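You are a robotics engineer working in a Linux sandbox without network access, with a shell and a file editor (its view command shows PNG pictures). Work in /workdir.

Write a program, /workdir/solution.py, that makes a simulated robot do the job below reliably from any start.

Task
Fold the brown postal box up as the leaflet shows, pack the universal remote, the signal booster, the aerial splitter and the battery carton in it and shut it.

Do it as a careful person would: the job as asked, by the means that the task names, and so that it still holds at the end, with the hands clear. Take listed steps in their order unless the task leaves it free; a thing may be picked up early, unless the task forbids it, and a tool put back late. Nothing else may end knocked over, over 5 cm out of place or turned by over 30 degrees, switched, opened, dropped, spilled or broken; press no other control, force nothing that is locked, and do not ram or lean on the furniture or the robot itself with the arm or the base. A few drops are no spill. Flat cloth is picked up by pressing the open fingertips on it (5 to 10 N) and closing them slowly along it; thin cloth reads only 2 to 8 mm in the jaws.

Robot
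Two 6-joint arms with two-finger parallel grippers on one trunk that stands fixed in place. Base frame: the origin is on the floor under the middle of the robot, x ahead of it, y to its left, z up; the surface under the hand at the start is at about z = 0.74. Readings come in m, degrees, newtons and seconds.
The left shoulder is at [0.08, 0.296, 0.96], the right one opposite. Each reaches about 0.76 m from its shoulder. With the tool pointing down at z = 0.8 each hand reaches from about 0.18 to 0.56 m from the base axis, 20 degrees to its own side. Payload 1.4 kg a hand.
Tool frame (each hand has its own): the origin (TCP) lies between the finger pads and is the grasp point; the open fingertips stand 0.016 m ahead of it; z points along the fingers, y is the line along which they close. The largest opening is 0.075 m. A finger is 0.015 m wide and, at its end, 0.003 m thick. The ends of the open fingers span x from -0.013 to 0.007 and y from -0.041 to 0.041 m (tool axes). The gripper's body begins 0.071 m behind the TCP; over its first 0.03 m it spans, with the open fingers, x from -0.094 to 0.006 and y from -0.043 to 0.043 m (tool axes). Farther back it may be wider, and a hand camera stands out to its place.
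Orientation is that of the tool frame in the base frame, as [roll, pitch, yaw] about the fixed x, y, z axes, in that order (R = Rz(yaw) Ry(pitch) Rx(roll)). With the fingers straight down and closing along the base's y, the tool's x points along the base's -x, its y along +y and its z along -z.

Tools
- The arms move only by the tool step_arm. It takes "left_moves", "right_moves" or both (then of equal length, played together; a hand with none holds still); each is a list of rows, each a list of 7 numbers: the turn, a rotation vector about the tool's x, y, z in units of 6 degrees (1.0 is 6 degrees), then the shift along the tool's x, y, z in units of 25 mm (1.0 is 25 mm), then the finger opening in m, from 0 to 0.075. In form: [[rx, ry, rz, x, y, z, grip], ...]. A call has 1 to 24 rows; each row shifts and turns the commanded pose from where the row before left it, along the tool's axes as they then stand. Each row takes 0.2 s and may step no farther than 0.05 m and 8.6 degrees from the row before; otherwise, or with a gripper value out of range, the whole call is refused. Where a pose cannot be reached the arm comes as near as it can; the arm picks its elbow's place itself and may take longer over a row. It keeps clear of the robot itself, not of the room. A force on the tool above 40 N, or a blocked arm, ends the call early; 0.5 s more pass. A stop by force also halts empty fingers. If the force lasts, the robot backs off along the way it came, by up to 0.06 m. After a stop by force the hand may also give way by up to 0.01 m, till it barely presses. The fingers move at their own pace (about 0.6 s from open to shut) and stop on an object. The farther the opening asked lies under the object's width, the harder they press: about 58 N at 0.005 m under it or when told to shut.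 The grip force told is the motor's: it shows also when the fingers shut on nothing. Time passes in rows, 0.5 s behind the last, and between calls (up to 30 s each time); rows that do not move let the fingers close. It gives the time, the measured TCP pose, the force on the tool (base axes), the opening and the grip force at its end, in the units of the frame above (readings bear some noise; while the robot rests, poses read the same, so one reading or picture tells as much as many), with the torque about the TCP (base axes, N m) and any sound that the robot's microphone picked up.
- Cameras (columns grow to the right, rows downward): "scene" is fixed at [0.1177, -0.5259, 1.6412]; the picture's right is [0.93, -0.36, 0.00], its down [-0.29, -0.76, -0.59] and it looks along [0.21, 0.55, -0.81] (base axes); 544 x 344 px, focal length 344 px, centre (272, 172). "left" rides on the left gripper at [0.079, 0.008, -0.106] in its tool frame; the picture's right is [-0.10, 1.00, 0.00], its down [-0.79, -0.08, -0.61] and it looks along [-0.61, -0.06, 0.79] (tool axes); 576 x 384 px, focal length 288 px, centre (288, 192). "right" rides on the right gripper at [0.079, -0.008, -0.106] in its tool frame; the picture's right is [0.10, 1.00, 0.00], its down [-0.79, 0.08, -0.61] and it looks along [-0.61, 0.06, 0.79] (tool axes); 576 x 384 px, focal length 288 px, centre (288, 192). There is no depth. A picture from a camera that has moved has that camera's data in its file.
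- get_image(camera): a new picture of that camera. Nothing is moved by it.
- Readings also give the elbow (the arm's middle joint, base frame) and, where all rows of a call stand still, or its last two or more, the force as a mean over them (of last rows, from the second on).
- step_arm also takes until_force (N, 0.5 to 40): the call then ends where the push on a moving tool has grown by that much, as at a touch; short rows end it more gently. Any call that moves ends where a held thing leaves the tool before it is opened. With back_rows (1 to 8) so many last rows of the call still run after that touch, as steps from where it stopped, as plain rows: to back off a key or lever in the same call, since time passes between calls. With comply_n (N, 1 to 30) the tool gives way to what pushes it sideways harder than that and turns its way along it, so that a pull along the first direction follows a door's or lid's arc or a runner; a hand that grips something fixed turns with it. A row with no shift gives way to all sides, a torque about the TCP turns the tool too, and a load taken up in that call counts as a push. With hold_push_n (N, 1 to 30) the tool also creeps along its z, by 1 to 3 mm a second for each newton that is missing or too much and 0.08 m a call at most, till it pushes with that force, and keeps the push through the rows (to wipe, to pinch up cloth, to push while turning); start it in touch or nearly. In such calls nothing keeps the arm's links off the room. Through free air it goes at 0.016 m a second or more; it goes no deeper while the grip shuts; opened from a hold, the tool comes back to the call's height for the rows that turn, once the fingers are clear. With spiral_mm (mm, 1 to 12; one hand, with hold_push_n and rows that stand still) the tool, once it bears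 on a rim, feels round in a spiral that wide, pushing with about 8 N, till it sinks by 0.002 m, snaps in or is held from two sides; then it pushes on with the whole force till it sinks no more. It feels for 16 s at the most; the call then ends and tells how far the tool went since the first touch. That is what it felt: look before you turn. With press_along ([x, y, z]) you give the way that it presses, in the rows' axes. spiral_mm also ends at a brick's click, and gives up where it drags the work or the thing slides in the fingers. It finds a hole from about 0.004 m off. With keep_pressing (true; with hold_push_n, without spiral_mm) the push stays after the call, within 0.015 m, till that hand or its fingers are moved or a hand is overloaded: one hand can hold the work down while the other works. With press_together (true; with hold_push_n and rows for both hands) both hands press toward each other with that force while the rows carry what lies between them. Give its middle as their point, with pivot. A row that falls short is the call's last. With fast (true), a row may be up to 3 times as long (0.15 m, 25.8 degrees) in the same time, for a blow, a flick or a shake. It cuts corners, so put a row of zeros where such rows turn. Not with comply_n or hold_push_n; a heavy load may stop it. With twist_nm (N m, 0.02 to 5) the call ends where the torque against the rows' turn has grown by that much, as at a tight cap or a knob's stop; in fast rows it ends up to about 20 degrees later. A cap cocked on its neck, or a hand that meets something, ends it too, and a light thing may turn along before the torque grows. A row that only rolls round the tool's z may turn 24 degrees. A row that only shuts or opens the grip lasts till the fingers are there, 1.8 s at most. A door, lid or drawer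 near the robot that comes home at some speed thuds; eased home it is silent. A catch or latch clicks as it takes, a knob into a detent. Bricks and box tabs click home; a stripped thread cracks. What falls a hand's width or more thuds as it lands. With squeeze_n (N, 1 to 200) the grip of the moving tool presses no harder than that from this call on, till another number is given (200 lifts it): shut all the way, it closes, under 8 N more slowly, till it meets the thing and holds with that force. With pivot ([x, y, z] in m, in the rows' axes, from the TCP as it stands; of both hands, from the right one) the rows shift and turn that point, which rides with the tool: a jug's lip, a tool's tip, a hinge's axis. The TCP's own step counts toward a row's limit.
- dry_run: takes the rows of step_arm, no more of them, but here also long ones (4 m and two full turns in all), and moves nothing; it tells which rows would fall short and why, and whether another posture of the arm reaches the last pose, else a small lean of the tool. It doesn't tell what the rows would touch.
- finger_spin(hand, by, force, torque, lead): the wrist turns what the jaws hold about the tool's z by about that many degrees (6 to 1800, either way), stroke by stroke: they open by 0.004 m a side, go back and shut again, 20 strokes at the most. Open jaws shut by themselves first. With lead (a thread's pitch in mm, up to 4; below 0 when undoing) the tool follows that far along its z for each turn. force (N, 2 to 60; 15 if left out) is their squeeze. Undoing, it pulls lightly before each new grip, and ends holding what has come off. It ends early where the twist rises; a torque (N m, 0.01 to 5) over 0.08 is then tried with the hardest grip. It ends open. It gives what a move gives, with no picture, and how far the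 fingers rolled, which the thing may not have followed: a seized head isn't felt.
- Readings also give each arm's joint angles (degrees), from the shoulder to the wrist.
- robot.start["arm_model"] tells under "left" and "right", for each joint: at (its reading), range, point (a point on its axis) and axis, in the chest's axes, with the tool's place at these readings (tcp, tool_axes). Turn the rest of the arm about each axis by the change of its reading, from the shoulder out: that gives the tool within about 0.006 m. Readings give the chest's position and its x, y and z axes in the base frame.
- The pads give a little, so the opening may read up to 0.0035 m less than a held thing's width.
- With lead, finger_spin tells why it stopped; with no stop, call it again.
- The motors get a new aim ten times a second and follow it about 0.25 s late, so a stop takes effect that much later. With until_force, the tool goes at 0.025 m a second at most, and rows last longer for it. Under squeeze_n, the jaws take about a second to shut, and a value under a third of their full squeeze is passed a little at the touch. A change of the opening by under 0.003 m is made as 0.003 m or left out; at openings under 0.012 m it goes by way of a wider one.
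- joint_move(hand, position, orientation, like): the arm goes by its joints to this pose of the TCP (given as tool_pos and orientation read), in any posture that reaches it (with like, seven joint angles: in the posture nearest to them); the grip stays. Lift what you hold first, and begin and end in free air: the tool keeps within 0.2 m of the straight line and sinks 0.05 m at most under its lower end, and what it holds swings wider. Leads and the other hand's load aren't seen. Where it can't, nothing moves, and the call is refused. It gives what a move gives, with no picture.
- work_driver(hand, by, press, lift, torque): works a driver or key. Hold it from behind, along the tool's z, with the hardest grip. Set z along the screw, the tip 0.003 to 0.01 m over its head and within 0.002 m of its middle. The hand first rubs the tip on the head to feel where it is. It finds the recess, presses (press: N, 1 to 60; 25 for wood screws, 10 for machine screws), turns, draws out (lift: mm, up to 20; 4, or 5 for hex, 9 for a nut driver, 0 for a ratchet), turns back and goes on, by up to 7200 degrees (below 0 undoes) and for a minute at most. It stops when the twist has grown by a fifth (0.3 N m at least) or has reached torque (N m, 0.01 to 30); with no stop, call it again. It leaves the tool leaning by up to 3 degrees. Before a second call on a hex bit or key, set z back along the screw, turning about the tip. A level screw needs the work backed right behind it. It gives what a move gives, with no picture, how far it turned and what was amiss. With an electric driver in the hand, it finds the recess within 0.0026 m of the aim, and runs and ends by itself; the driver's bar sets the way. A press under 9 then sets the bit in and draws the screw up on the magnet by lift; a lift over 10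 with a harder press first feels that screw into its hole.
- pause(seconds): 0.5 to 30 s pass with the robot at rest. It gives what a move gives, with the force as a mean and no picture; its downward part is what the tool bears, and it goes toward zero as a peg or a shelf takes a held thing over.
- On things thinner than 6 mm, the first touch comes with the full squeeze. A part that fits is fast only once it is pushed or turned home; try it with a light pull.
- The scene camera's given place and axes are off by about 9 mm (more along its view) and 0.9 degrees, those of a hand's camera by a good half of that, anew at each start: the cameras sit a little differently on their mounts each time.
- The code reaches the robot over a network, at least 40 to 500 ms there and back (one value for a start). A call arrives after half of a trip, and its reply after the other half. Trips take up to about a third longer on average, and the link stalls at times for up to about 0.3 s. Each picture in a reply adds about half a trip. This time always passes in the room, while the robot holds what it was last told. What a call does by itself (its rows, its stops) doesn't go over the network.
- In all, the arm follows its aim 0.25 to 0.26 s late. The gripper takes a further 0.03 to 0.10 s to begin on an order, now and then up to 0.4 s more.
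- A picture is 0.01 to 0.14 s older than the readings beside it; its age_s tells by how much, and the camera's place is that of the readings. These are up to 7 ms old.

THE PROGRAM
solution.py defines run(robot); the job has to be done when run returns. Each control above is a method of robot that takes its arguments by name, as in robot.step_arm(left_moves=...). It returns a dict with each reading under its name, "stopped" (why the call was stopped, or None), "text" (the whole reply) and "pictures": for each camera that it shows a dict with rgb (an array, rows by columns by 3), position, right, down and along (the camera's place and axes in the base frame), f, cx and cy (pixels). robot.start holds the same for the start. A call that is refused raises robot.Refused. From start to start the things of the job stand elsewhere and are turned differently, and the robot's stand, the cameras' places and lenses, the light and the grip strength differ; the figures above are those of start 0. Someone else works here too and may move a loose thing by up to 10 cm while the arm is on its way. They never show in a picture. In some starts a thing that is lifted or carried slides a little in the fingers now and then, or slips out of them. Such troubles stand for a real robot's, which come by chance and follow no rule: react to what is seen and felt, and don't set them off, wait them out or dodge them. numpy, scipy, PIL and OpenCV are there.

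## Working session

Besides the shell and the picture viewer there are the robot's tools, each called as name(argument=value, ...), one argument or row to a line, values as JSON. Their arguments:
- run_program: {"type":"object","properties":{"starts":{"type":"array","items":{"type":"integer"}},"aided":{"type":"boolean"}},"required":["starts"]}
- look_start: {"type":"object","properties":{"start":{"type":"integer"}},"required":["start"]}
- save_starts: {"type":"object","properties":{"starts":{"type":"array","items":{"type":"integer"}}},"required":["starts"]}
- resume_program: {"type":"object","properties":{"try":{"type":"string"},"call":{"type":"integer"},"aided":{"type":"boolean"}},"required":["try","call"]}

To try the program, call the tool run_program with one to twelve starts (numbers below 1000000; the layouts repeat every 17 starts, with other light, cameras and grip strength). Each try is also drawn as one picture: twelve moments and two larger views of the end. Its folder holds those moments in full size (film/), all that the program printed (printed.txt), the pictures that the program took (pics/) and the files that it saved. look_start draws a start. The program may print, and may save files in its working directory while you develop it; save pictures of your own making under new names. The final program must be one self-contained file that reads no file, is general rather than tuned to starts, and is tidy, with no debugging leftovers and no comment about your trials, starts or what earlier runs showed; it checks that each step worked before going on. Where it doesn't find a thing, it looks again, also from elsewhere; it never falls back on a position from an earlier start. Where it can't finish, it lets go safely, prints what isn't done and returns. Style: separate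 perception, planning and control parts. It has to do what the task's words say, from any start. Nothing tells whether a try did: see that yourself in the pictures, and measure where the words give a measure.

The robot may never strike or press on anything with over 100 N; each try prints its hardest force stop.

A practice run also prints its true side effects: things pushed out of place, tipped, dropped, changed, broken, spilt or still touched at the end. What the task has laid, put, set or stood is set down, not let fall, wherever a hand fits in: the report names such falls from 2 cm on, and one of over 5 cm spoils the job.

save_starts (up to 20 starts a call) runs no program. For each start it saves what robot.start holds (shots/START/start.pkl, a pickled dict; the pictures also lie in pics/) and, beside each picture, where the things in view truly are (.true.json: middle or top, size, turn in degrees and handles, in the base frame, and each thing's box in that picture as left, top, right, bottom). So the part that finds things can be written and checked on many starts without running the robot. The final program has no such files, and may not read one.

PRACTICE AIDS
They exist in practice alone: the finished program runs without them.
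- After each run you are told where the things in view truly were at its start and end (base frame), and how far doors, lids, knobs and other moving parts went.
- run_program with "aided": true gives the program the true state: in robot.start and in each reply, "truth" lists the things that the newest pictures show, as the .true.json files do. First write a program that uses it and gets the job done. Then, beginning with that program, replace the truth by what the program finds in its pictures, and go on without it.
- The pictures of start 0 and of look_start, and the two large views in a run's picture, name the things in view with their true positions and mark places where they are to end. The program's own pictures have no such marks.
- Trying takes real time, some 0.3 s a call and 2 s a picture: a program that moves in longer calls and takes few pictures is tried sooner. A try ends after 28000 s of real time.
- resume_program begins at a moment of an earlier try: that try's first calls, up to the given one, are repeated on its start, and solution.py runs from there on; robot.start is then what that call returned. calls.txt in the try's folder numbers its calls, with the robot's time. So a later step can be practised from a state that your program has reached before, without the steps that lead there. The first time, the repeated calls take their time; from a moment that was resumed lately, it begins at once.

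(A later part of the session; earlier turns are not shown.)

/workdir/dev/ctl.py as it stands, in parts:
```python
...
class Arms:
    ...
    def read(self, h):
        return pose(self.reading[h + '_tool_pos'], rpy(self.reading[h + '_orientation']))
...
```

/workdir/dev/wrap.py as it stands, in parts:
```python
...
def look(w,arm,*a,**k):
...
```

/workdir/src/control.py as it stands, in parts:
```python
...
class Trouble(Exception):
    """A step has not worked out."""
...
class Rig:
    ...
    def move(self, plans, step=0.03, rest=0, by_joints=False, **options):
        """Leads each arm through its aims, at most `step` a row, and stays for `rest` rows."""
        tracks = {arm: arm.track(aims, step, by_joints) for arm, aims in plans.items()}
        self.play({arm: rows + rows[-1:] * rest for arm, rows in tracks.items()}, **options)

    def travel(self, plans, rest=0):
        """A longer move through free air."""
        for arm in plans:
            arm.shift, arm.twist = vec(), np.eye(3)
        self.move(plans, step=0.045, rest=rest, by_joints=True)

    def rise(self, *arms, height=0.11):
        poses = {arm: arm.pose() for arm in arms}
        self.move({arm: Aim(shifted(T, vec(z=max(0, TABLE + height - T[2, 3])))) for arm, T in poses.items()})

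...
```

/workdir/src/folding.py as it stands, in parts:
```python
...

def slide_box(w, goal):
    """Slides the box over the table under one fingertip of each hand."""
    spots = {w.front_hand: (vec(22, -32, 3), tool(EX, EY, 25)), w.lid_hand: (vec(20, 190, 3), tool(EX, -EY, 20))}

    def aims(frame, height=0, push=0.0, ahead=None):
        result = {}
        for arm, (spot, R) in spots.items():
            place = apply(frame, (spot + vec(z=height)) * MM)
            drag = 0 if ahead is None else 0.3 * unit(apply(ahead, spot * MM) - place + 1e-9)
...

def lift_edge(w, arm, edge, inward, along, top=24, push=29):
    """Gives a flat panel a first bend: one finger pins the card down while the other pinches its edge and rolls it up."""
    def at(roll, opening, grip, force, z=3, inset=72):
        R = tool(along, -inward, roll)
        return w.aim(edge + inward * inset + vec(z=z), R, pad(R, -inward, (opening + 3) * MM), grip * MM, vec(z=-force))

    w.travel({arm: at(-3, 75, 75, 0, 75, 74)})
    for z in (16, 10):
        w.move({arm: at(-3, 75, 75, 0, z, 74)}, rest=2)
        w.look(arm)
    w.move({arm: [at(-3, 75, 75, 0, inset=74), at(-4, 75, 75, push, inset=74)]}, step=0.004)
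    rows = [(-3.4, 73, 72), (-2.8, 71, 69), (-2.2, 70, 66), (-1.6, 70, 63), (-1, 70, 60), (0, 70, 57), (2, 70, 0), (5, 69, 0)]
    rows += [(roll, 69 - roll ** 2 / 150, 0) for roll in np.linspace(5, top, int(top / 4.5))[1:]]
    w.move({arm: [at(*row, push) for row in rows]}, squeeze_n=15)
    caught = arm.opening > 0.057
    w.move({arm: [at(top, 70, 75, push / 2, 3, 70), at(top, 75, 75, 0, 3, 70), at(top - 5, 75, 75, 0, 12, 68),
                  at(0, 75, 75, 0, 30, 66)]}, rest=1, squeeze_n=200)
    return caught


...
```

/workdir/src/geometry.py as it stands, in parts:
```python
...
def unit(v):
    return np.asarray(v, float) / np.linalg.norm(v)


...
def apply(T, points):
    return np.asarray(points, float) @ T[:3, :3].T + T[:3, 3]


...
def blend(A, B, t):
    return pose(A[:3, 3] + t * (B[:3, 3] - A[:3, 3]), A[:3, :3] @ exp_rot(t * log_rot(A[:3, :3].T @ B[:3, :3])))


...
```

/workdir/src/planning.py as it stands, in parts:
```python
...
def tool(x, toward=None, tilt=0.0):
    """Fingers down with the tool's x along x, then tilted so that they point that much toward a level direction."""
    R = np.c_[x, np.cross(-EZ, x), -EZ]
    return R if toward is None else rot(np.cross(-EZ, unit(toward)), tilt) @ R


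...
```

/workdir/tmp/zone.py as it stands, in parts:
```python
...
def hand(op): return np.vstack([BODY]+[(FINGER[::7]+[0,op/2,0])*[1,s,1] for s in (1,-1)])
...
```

```bash
cd /workdir/runs; for s in 0 1; do grep -v '^  \[[0-9]*\] t' 044_start$s/log.txt | cut -c1-200 | tail -30; done
```

```text
  [302] LOOK r sup 70 ag 0 shift [0.1 1.1 0.4] dbox [-0.1  1. ] boxerr [-1.8 -0.2] 0.0 | true bear+=90 bear-=91 flap=64 wing+=93 wing-=98 side-=90 inner=90 rim=89 | off {'back ear-': 85}
== [304] t504 8 folding the lid's flap: box(392,31,-90) inner=90 flap=64 rim=89 front=89 fear+=90 fear-=90 wing+=93 wing-=98 side+=89 side-=90 bear+=90 bear-=91
  [309] SIGHT l universal remote q50.4 ov0.85 sh1.00 moved [-2.  -1.7] err [6.8 3.9]
  [312] SIGHT l universal remote q92.6 ov0.94 sh1.00 moved [-5.8  4.2] err [1.  8.1]
  [317] LOOK l sup 99 ag 0 shift [0.6 0.3 1.8] dbox [0.8 0.7] boxerr [-1.  -0.5] 0.4 | true rim=89 inner=90 front=89 fear+=90 side-=90 bear+=90 bear-=91 flap=64 wing+=93 | off {}
  [323] SIGHT l universal remote q16.8 ov0.98 sh0.67 moved [-5.5 -0.7] err [-1.8 -1.3]
== [323] t537 9 packing the universal remote: box(391,30,-90) inner=90 flap=64 rim=89 front=89 fear+=90 fear-=90 wing+=93 wing-=98 side+=89 side-=90 bear+=90 bear-=91 mote[  3. -32.  12.]/0
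  [326] SIGHT l battery carton q49.8 ov0.95 sh1.00 moved [1.8 0.1] err [3.2 5.5]
  [329] SIGHT l battery carton q49.0 ov0.95 sh1.00 moved [-0.1  0.3] err [3.1 5.8]
  [332] SIGHT l battery carton q56.1 ov0.95 sh1.00 moved [-1.1 -0.5] err [2.  5.3]
  [343] SIGHT l battery carton q38.1 ov0.93 sh1.00 moved [3.  1.3] err [3.6 6.3]
  [346] SIGHT l battery carton q55.5 ov0.94 sh1.00 moved [-1.  -2.3] err [2.5 4. ]
  [351] LOOK l sup 158 ag 0 shift [0.4 0.3 0.8] dbox [ 0.6 -0. ] boxerr [-0.4 -0.5] 0.4 | true bear+=90 rim=89 bear-=91 inner=90 front=89 fear+=90 side-=90 wing+=93 | off {}
  [357] SIGHT l battery carton q53.3 ov0.96 sh1.00 moved [1.9 0.7] err [ 1.  -0.9]
== [357] t587 10 packing the battery carton: box(391,30,-90) inner=90 flap=64 rim=89 front=89 fear+=90 fear-=90 wing+=93 wing-=98 side+=89 side-=90 bear+=90 bear-=91 mote[  3. -32.  12.]/0 rton[17. 27
  [362] SIGHT r signal booster q48.4 ov0.92 sh1.00 moved [-4.   1.2] err [ 0.9 -0.3]
  [365] SIGHT r signal booster q66.7 ov0.87 sh1.00 moved [0.4 1.1] err [1.3 0.8]
  [370] LOOK r sup 78 ag 10 shift [0.5 0.1 1. ] dbox [1.2 0.2] boxerr [ 0.8 -0.2] 0.0 | true bear-=91 side-=90 rim=89 inner=90 front=89 bear+=90 fear+=90 wing-=98 | off {}
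  [376] SIGHT r signal booster q28.6 ov0.95 sh0.78 moved [ 1.4 -1.7] err [1.6 1.6]
== [376] t618 11 packing the signal booster: box(390,30,-90) inner=90 flap=64 rim=89 front=89 fear+=90 fear-=90 wing+=93 wing-=98 side+=89 side-=90 bear+=90 bear-=91 mote[  3. -32.  12.]/0 rton[17. 27
  [379] SIGHT r aerial splitter q29.2 ov0.95 sh1.00 moved [-3.1  0.7] err [ 1.7 -2.3]
  [382] SIGHT r aerial splitter q28.2 ov0.88 sh1.00 moved [0.3 1.7] err [ 1.9 -0.7]
  [387] LOOK r sup 195 ag 6 shift [-0.3 -0.1  0.3] dbox [-1.5 -0.2] boxerr [-0.7 -0.5] -0.2 | true side+=89 bear+=90 fear+=90 rim=89 inner=90 front=89 bear-=91 side-=90 wing+=93 | off {}
  [393] SIGHT r aerial splitter q36.4 ov0.95 sh1.00 moved [-3.3 -1.2] err [1.3 0.4]
== [393] t645 12 packing the aerial splitter: box(391,30,-90) inner=90 flap=64 rim=89 front=89 fear+=90 fear-=90 wing+=93 wing-=98 side+=89 side-=90 bear+=90 bear-=91 mote[  3. -32.  12.]/0 rton[17. 2
  [397] LOOK l sup 207 ag 0 shift [ 0.4 -0.   1.8] dbox [-0.2  1.3] boxerr [-0.9  0.8] 0.1 | true rim=89 front=89 inner=90 fear+=90 side+=89 side-=90 bear+=90 bear-=91 flap=64 | off {}
  [402] LOOK r sup 188 ag 16 shift [ 0.8 -0.1  0.5] dbox [1.  0.2] boxerr [0.1 1. ] 0.2 | true rim=89 front=89 inner=90 wing+=93 fear+=90 flap=64 side-=90 side+=89 bear+=90 | off {}
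  [411] LOOK l sup 236 ag 5 shift [ 1.2 -2.9 -0.8] dbox [  4.1 -10. ] boxerr [-0.7  3. ] -0.6 | true lid=46 flap=64 back=90 wing-=98 wing+=91 bear-=91 bear+=90 rim=89 side-=90 side+=89 | off {'lid': 5
  [414] LOOK r sup 65 ag 24 shift [ 0.  -0.9 -0.5] dbox [ 0.1 -2.5] boxerr [-0.6  0.5] -0.5 | true flap=64 back=90 rim=89 lid=64 bear+=90 inner=90 front=89 fear+=90 wing+=91 side-=90 | off {'back ear+
== [421] t707 13 shutting the lid: box(386,41,-89) inner=90 flap=88 rim=89 front=89 fear+=90 fear-=90 lid=92 wing+=91 wing-=98 side+=89 back=87 side-=90 bear+=89 bear-=91 mote[  3.5 -31.1  12. ]/0 rto
== [46] t60 0 looking the table over: box(378,58,-113) 
  [49] SIGHT l universal remote q76.0 ov0.95 sh1.00 moved [2.2 0.3] err [0.1 2.2]
  [52] SIGHT l universal remote q95.6 ov0.95 sh1.00 moved [2.4 2.4] err [2.5 4.6]
  [65] LOOK r sup 198 ag 1 shift [-0.1 -0.2  0.3] dbox [-0.2 -0.5] boxerr [-0.2 -0.5] -0.1 | true  | off {}
  [72] LOOK r sup 210 ag 0 shift [-1.2  1.   0.1] dbox [-14.7   3.3] boxerr [ 3.9 -2.1] 0.8 | true  | off {}
  [75] LOOK r sup 162 ag 0 shift [-0.6  0.5  0.4] dbox [-1.6  0.3] boxerr [ 2.3 -1.9] 0.4 | true  | off {}
  [82] LOOK r sup 211 ag 0 shift [-1.   1.   0.2] dbox [-13.5   4.9] boxerr [ 2.8 -0.8] 0.4 | true  | off {}
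  [85] LOOK r sup 159 ag 0 shift [-0.4  0.2  0.5] dbox [-1.  -0.4] boxerr [ 1.8 -1.2] 0.2 | true  | off {}
  [92] LOOK r sup 212 ag 0 shift [-0.9  0.8  0.2] dbox [-11.5   3.9] boxerr [ 1.8 -0.9] 0.3 | true  | off {}
  [95] LOOK r sup 158 ag 0 shift [-0.5  0.3  0.5] dbox [-1.2 -0.2] boxerr [ 0.6 -1. ] 0.0 | true  | off {}
  [102] LOOK r sup 211 ag 0 shift [-0.9  0.7  0.1] dbox [-11.6   3.9] boxerr [ 0.7 -0.9] 0.6 | true  | off {}
FAILED Trouble('the box does not slide to its place')
```

```bash
cd /workdir/runs && sed -n '/\[65\]/,/\[92\]/p' 044_start1/log.txt | cut -c1-170; echo;  grep -A7 'LOOK' 044_start0/log.txt | grep -B1 -A6 'slide_box' | sed -n '1,30p' | cut -c1-170
```

```text
  [65] LOOK r sup 198 ag 1 shift [-0.1 -0.2  0.3] dbox [-0.2 -0.5] boxerr [-0.2 -0.5] -0.1 | true  | off {}
  [66] t94 bring_box/slide_box 3  l p[364.4 118.7  28.8] F[0. 0. 2.] o0.0 r p[ 281.2 -100.    30.5] F[0. 0. 1.] o0.0   
  [67] t96 bring_box/slide_box 6  l p[366.3 122.   14.8] F[ 2.  1. 11.] o0.0 r p[ 283.6 -100.    21.2] F[ 2.  0. 16.] o0.0   
  [68] t98 bring_box/slide_box 10  l p[329.8 105.   13.3] F[ 7.  5. 14.] o0.0 r p[ 313.9 -133.7   20.3] F[-8. -0. 11.] o0.0   
  [69] t100 bring_box/slide_box 2  l p[322.6 102.4  12.7] F[ 9.  8. 18.] o0.0 r p[ 317.6 -135.    19.9] F[-8. -3. 14.] o0.0   
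  [70] t102 bring_box/slide_box 7  l p[317.9 103.1  24.4] F[ 0. -0. -1.] o0.0 r p[ 320.6 -130.    28.6] F[ 2. -0. -2.] o0.0   
  [71] t103 bring_box/slide_box 7  l p[318.7 102.3 155.8] F[ 0.  0. -3.] o0.0 r p[ 325.2 -125.8  160. ] F[ 0. -0. -2.] o0.0   
  [72] LOOK r sup 210 ag 0 shift [-1.2  1.   0.1] dbox [-14.7   3.3] boxerr [ 3.9 -2.1] 0.8 | true  | off {}
  [73] t104 slide_box/rise 1  l p[317.9 102.2 156.5] F[-2.  1.  1.] o0.0 r p[ 325.4 -124.1  160.2] F[-3. -2. -1.] o0.0   
  [74] t106 bring_box/slide_box 4  l p[337.3 102.2  93.9] F[-0. -1.  2.] o0.0 r p[ 304.4 -125.6   99.4] F[-0. -1.  2.] o0.0   
  [75] LOOK r sup 162 ag 0 shift [-0.6  0.5  0.4] dbox [-1.6  0.3] boxerr [ 2.3 -1.9] 0.4 | true  | off {}
  [76] t107 bring_box/slide_box 3  l p[337.1 103.   28.7] F[-0. -1.  2.] o0.0 r p[ 302.9 -127.4   32.4] F[-1.  0.  2.] o0.0   
  [77] t109 bring_box/slide_box 6  l p[336.8 105.8  14.7] F[ 2. -1. 12.] o0.0 r p[ 303.7 -128.8   20.4] F[ 2. -1. 16.] o0.0   
  [78] t111 bring_box/slide_box 6  l p[323.  105.1  13.3] F[ 7.  3. 12.] o0.0 r p[ 315.  -133.2   20.5] F[-9.  1. 12.] o0.0   
  [79] t112 bring_box/slide_box 2  l p[320.3 104.4  13.1] F[ 9.  6. 18.] o0.0 r p[ 317.9 -133.2   20.3] F[-10.  -3.  13.] o0.0   
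  [80] t114 bring_box/slide_box 6  l p[319.  103.7  23.6] F[ 2. -0. -2.] o0.0 r p[ 323.1 -130.1   29.8] F[ 1. -0. -2.] o0.0   
  [81] t116 bring_box/slide_box 7  l p[317.9 103.7 154.1] F[ 1.  0. -1.] o0.0 r p[ 325.7 -129.   160.7] F[ 3.  0. -1.] o0.0   
  [82] LOOK r sup 211 ag 0 shift [-1.   1.   0.2] dbox [-13.5   4.9] boxerr [ 2.8 -0.8] 0.4 | true  | off {}
  [83] t117 slide_box/rise 1  l p[318.1 104.5 153.9] F[ 0.  0. -1.] o0.0 r p[ 325.4 -129.2  160.5] F[-0.  0. -1.] o0.0   
  [84] t118 bring_box/slide_box 4  l p[336.2  99.5  93.7] F[-2.  0.  2.] o0.0 r p[ 309.9 -129.4   98. ] F[-1. -2.  1.] o0.0   
  [85] LOOK r sup 159 ag 0 shift [-0.4  0.2  0.5] dbox [-1.  -0.4] boxerr [ 1.8 -1.2] 0.2 | true  | off {}
  [86] t119 bring_box/slide_box 3  l p[332.  101.3  28.5] F[-0. -0.  2.] o0.0 r p[ 307.3 -130.4   32.4] F[ 0. -0.  1.] o0.0   
  [87] t121 bring_box/slide_box 6  l p[334.9 104.3  14.5] F[-1. -0. 13.] o0.0 r p[ 310.5 -132.9   20.7] F[ 2.  0. 15.] o0.0   
  [88] t123 bring_box/slide_box 5  l p[327.  104.5  12.8] F[ 9.  2. 13.] o0.0 r p[ 313.3 -133.5   20.3] F[-8. -1. 15.] o0.0   
  [89] t124 bring_box/slide_box 2  l p[319.8 104.2  13.1] F[10.  4. 15.] o0.0 r p[ 319.3 -132.4   20.4] F[-10.  -4.  12.] o0.0   
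  [90] t126 bring_box/slide_box 7  l p[318.5 103.4  24.3] F[ 1. -1. -1.] o0.0 r p[ 322.4 -129.2   29.1] F[-1.  1. -3.] o0.0   
  [91] t128 bring_box/slide_box 7  l p[316.8 102.7 154.6] F[ 0.  0. -3.] o0.0 r p[ 324.  -128.7  160.7] F[ 1.  0. -2.] o0.0   
  [92] LOOK r sup 212 ag 0 shift [-0.9  0.8  0.2] dbox [-11.5   3.9] boxerr [ 1.8 -0.9] 0.3 | true  | off {}

  [71] LOOK r sup 147 ag 0 shift [-0.  -0.1  0.2] dbox [-0.5 -0.5] boxerr [-0.5 -0.5] 0.0 | true  | off {}
  [72] t108 bring_box/slide_box 3  l p[292.3 121.3  30. ] F[-0.  0.  2.] o0.0 r p[ 307.9 -114.6   30.4] F[-0.  0.  2.] o0.0   
  [73] t110 bring_box/slide_box 6  l p[293.6 121.7  18.1] F[-0. -0. 15.] o0.0 r p[ 308.9 -115.    18.5] F[ 0.  0. 15.] o0.0   
  [74] t112 bring_box/slide_box 5  l p[305.4 115.1  18.6] F[-8.  6. 16.] o0.0 r p[ 317.8 -124.    18.1] F[-5.  2. 13.] o0.0   
  [75] t113 bring_box/slide_box 2  l p[309.  113.1  18.7] F[-9.  9. 18.] o0.0 r p[ 318.9 -124.4   18.3] F[-4. -0. 16.] o0.0   
  [76] t115 bring_box/slide_box 7  l p[315.4 109.3  27.6] F[ 1.  1. -3.] o0.0 r p[ 319.9 -121.4   27.9] F[ 2.  0. -3.] o0.0   
  [77] t117 bring_box/slide_box 7  l p[319.9 108.4 159.3] F[-0.  1. -2.] o0.0 r p[ 320.6 -121.3  158. ] F[ 0. -1. -3.] o0.0   
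  [78] LOOK r sup 194 ag 0 shift [ 0.4 -0.3 -0.1] dbox [ 7.5 -3. ] boxerr [-2.1  1.1] 0.1 | true  | off {}
  [79] t118 far_side/raise_side 2  r p[315.9 -90.1 125.6] F[-0. -0.  1.] o0.0   
  [80] t121 start/lift_edge 12  l p[447.9  94.2  93.1] F[-5.  3. -1.] o75.2   
  [81] t123 start/lift_edge 4  l p[446.6  96.6  35. ] F[-0. -0.  2.] o75.2   
  [82] LOOK l sup 110 ag 0 shift [1.7 0.3 1. ] dbox [4.6 0.3] boxerr [2.5 1.4] 0.1 | true  | off {}
  [83] t124 start/lift_edge 3  l p[439.9  96.9  25.1] F[ 3. -2. -2.] o75.2   
--
== [101] t157 1 raising the far side: box(325,72,-88) fear-=-37 side-=89 bear-=-37
  [102] t158 slide_box/rise 1  l p[375.7 111.6 116.6] F[ 2. -1. -1.] o74.8 r p[323.   13.9 111.2] F[ 0.  0. -2.] o0.0   
  [103] t161 bring_box/slide_box 14  l p[301.4 111.9  94.1] F[ 4. -1. -2.] o0.0 r p[ 314.2 -118.1   94.3] F[ 2.  2. -1.] o0.0   
  [104] LOOK r sup 161 ag 3 shift [-0.9 -0.2  0.2] dbox [-3.2 -0.9] boxerr [ 0.6 -0.2] -0.3 | true side-=89 | off {}
  [105] t163 bring_box/slide_box 3  l p[301.4 112.8  31.1] F[ 0. -0.  3.] o0.0 r p[ 313.5 -120.4   30.2] F[0. 0. 0.] o0.0   
  [106] t165 bring_box/slide_box 6  l p[303.2 113.8  18.1] F[-3.  0. 14.] o0.0 r p[ 315.9 -120.8   18.5] F[ 1. -1. 13.] o0.0   
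  [107] t167 bring_box/slide_box 9  l p[364.9  77.9  18.5] F[-8.  7. 16.] o0.0 r p[ 372.8 -164.6   18. ] F[-7.  2. 14.] o0.0   
  [108] t168 bring_box/slide_box 2  l p[367.4  75.1  18.4] F[-7. 10. 19.] o0.0 r p[ 374.6 -165.4   17.7] F[-6. -1. 15.] o0.0   
  [109] t170 bring_box/slide_box 8  l p[373.4  70.6  27.3] F[ 0. -0. -2.] o0.0 r p[ 375.8 -162.1   26.1] F[ 0.  1. -2.] o0.0   
  [110] t172 bring_box/slide_box 7  l p[374.8  69.8 158.9] F[-0.  0. -3.] o0.0 r p[ 377.6 -161.7  157.2] F[ 1. -1. -2.] o0.0   
  [111] LOOK r sup 211 ag 5 shift [ 0.6 -0.4  0.4] dbox [ 9.1 -5.9] boxerr [-2.6  0.2] -0.4 | true side-=88 fear-=-37 | off {}
  [112] t174 slide_box/rise 1  l p[375.4  70.8 158.6] F[ 1.  0. -1.] o0.0 r p[ 377.5 -161.7  157. ] F[ 1. -0.  1.] o0.0   
  [113] t175 bring_box/slide_box 4  l p[363.9  75.4  97.5] F[0. 0. 2.] o0.0 r p[ 370.8 -156.5   95.3] F[-0. -1.  2.] o0.0   
  [114] LOOK r sup 142 ag 2 shift [ 0.6 -0.2  1. ] dbox [ 0.6 -0.9] boxerr [-2.  -0.7] -0.3 | true side-=88 | off {}
  [115] t177 bring_box/slide_box 3  l p[360.3  77.7  31.2] F[-1. -0.  2.] o0.0 r p[ 367.1 -155.6   29.9] F[-1. -1.  2.] o0.0   
  [116] t178 bring_box/slide_box 6  l p[361.3  78.3  17.9] F[-2.  0. 14.] o0.0 r p[ 368.9 -157.4   17.8] F[ 2. -1. 15.] o0.0   
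```

View /workdir/runs/044_start0/film.png

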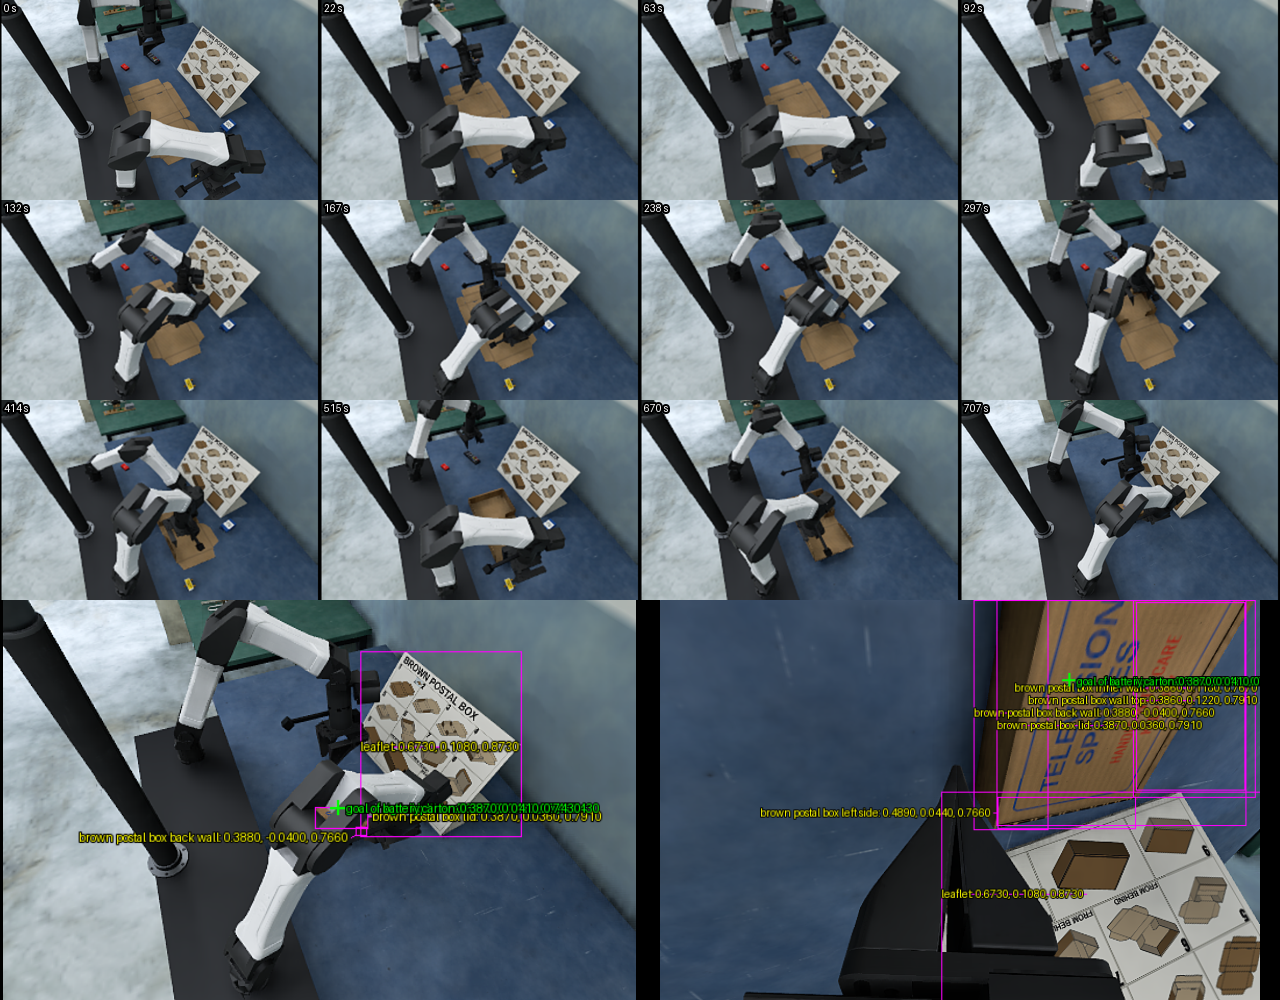

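```bash
cd /workdir
python3 - <<'EOF'
p='/workdir/src/folding.py'; s=open(p).read()
a=s.index("def slide_box"); b=s.index("def lift_edge")
s=s[:a]+'''def slide_box(w, goal, push=10):
    """Slides the box over the table under one fingertip of each hand."""
    spots = {w.front_hand: (vec(22, -32, 3), tool(EX, EY, 25)), w.lid_hand: (vec(20, 190, 3), tool(EX, -EY, 20))}

    def aims(frame, height=0, force=0.0, ahead=None):
        result = {}
        for arm, (spot, R) in spots.items():
            place = apply(frame, (spot + vec(z=height)) * MM)
            drag = 0 if ahead is None else 0.6 * unit(apply(ahead, spot * MM) - place + 1e-9)
            result[arm] = w.aim(apply(inv(w.box), place) / MM, w.box[:3, :3].T @ goal[:3, :3] @ R, grip=0)
            result[arm].force = force * (drag - EZ)
        return result

    def through(*stages):
        return {arm: [stage[arm] for stage in stages] for arm in spots}

    w.rise(*spots)
    w.travel(aims(w.box, 75), rest=2)
    w.look(w.lid_hand)
    start, (distance, angle) = w.box, gap(w.box, goal)
    shares = np.linspace(0, 1, int(max(distance / 0.012, angle / 3)) + 2)[1:]
    w.move(aims(start, 9))
    w.move(through(aims(start), aims(start, force=push)), step=0.006)
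    w.move(through(*[aims(blend(start, goal, t), 0, push, blend(start, goal, t + 0.01)) for t in shares]), step=0.015, rest=2)
    w.move(through(aims(goal, force=push), aims(goal), aims(goal, 9)), step=0.01)
    w.move(aims(goal, 140), rest=2)
    w.box = goal
    w.look(w.lid_hand, slide=(0.01, 2.5))


def bring_box(w, goal):
    """Slides the box to a place; the soft arms leave it short, so each further try aims beyond by what was missing."""
    target = goal
    for slid in range(5):
        distance, angle = gap(w.box, goal)
        if distance < (0.01 if slid else 0.016) and angle < (3.5 if slid else 5):
            return
        if slid and distance < 0.03:
            target = target @ blend(np.eye(4), inv(w.box) @ goal, 0.8)
        slide_box(w, target)
    raise Trouble('the box does not slide to its place')


'''+s[b:]
open(p,'w').write(s)
EOF
grep '^==' runs/044_start0/log.txt | cut -c1-200 | head -9; grep LOOK runs/044_start0/log.txt | awk '{print $1,$3,$5,$7}' | tr '\n' ';'; grep -o 'off {.\+}' runs/044_start0/log.txt
```

```text
== [46] t63 0 looking the table over: box(319,81,-87) 
== [101] t157 1 raising the far side: box(325,72,-88) fear-=-37 side-=89 bear-=-37
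== [144] t225 2 raising the near side: box(386,32,-89) fear+=-30 fear-=-37 side+=87 side-=88 bear+=-30 bear-=-37
== [182] t295 3 folding the ears in: box(390,33,-89) fear+=91 fear-=86 side+=78 side-=83 bear+=90 bear-=91
== [196] t318 4 squaring the sides: box(390,32,-89) fear+=91 fear-=86 side+=87 side-=90 bear+=90 bear-=91
== [227] t375 5 folding and locking the front wall: box(392,32,-90) inner=90 rim=90 front=89 fear+=90 fear-=90 side+=89 side-=90 bear+=90 bear-=91
== [250] t416 6 folding the lid's near wing: box(391,34,-90) inner=90 rim=89 front=89 fear+=90 fear-=90 wing+=93 side+=89 side-=90 bear+=90 bear-=91
== [282] t467 7 folding the lid's far wing: box(388,33,-90) inner=90 rim=89 front=89 fear+=90 fear-=90 wing+=93 wing-=98 side+=89 side-=90 bear+=90 bear-=91
== [304] t504 8 folding the lid's flap: box(392,31,-90) inner=90 flap=64 rim=89 front=89 fear+=90 fear-=90 wing+=93 wing-=98 side+=89 side-=90 bear+=90 bear-=91
[71] r 147 0;[78] r 194 0;[82] l 110 0;[84] l 101 0;[88] l 116 1;[94] l 124 0;[99] l 101 5;[104] r 161 3;[111] r 211 5;[114] r 142 2;[121] r 210 2;[125] l 118 10;[127] l 114 6;[131] l 98 1;[137] l 96 10;[142] l 160 25;[150] l 147 2;[154] l 204 16;[156] l 209 14;[160] l 197 2;[169] r 62 7;[173] r 125 0;[175] r 99 5;[179] r 85 0;[194] r 151 0;[200] l 88 2;[202] l 74 2;[206] l 80 0;[211] l 60 12;[231] r 73 1;[233] r 68 1;[237] r 75 1;[243] r 176 1;[248] r 177 0;[254] r 83 0;[256] r 89 1;[260] r 102 0;[263] r 87 0;[265] r 87 0;[269] r 93 1;[275] r 154 0;[280] r 152 0;[286] r 93 0;[288] r 92 0;[292] r 92 0;[298] r 94 0;[302] r 70 0;[317] l 99 0;[351] l 158 0;[370] r 78 10;[387] r 195 6;[397] l 207 0;[402] r 188 16;[411] l 236 5;[414] r 65 24;off {'back ear-': -14}
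off {'back ear-': -14}
off {'back ear-': -14}
off {'back ear-': -14}
off {'back ear-': -14}
off {'back ear-': -14}
off {'back ear-': -15}
off {'back ear-': -15}
off {'back ear-': -15}
off {'front ear+': 85}
off {'back ear-': -26}
off {'back ear-': 85}
off {'back ear-': 85}
off {'back ear-': 85}
off {'back ear-': 85}
off {'back ear-': 85}
off {'back ear-': 85}
off {'back ear-': 85}
off {'back ear-': 85}
off {'back ear-': 85}
off {'back ear-': 85}
off {'back ear-': 85}
off {'back ear-': 85}
off {'back ear-': 85}
off {'back ear-': 85}
off {'back ear-': 85}
off {'back ear-': 85}
off {'back ear-': 85}
off {'back ear-': 85}
off {'back ear-': 85}
off {'back ear-': 85}
off {'back ear-': 85}
off {'back ear-': 85}
off {'back ear-': 85}
off {'back ear-': 85}
off {'back ear-': 85}
off {'lid': 52, 'back ear+': 85}
off {'back ear+': 84}
```

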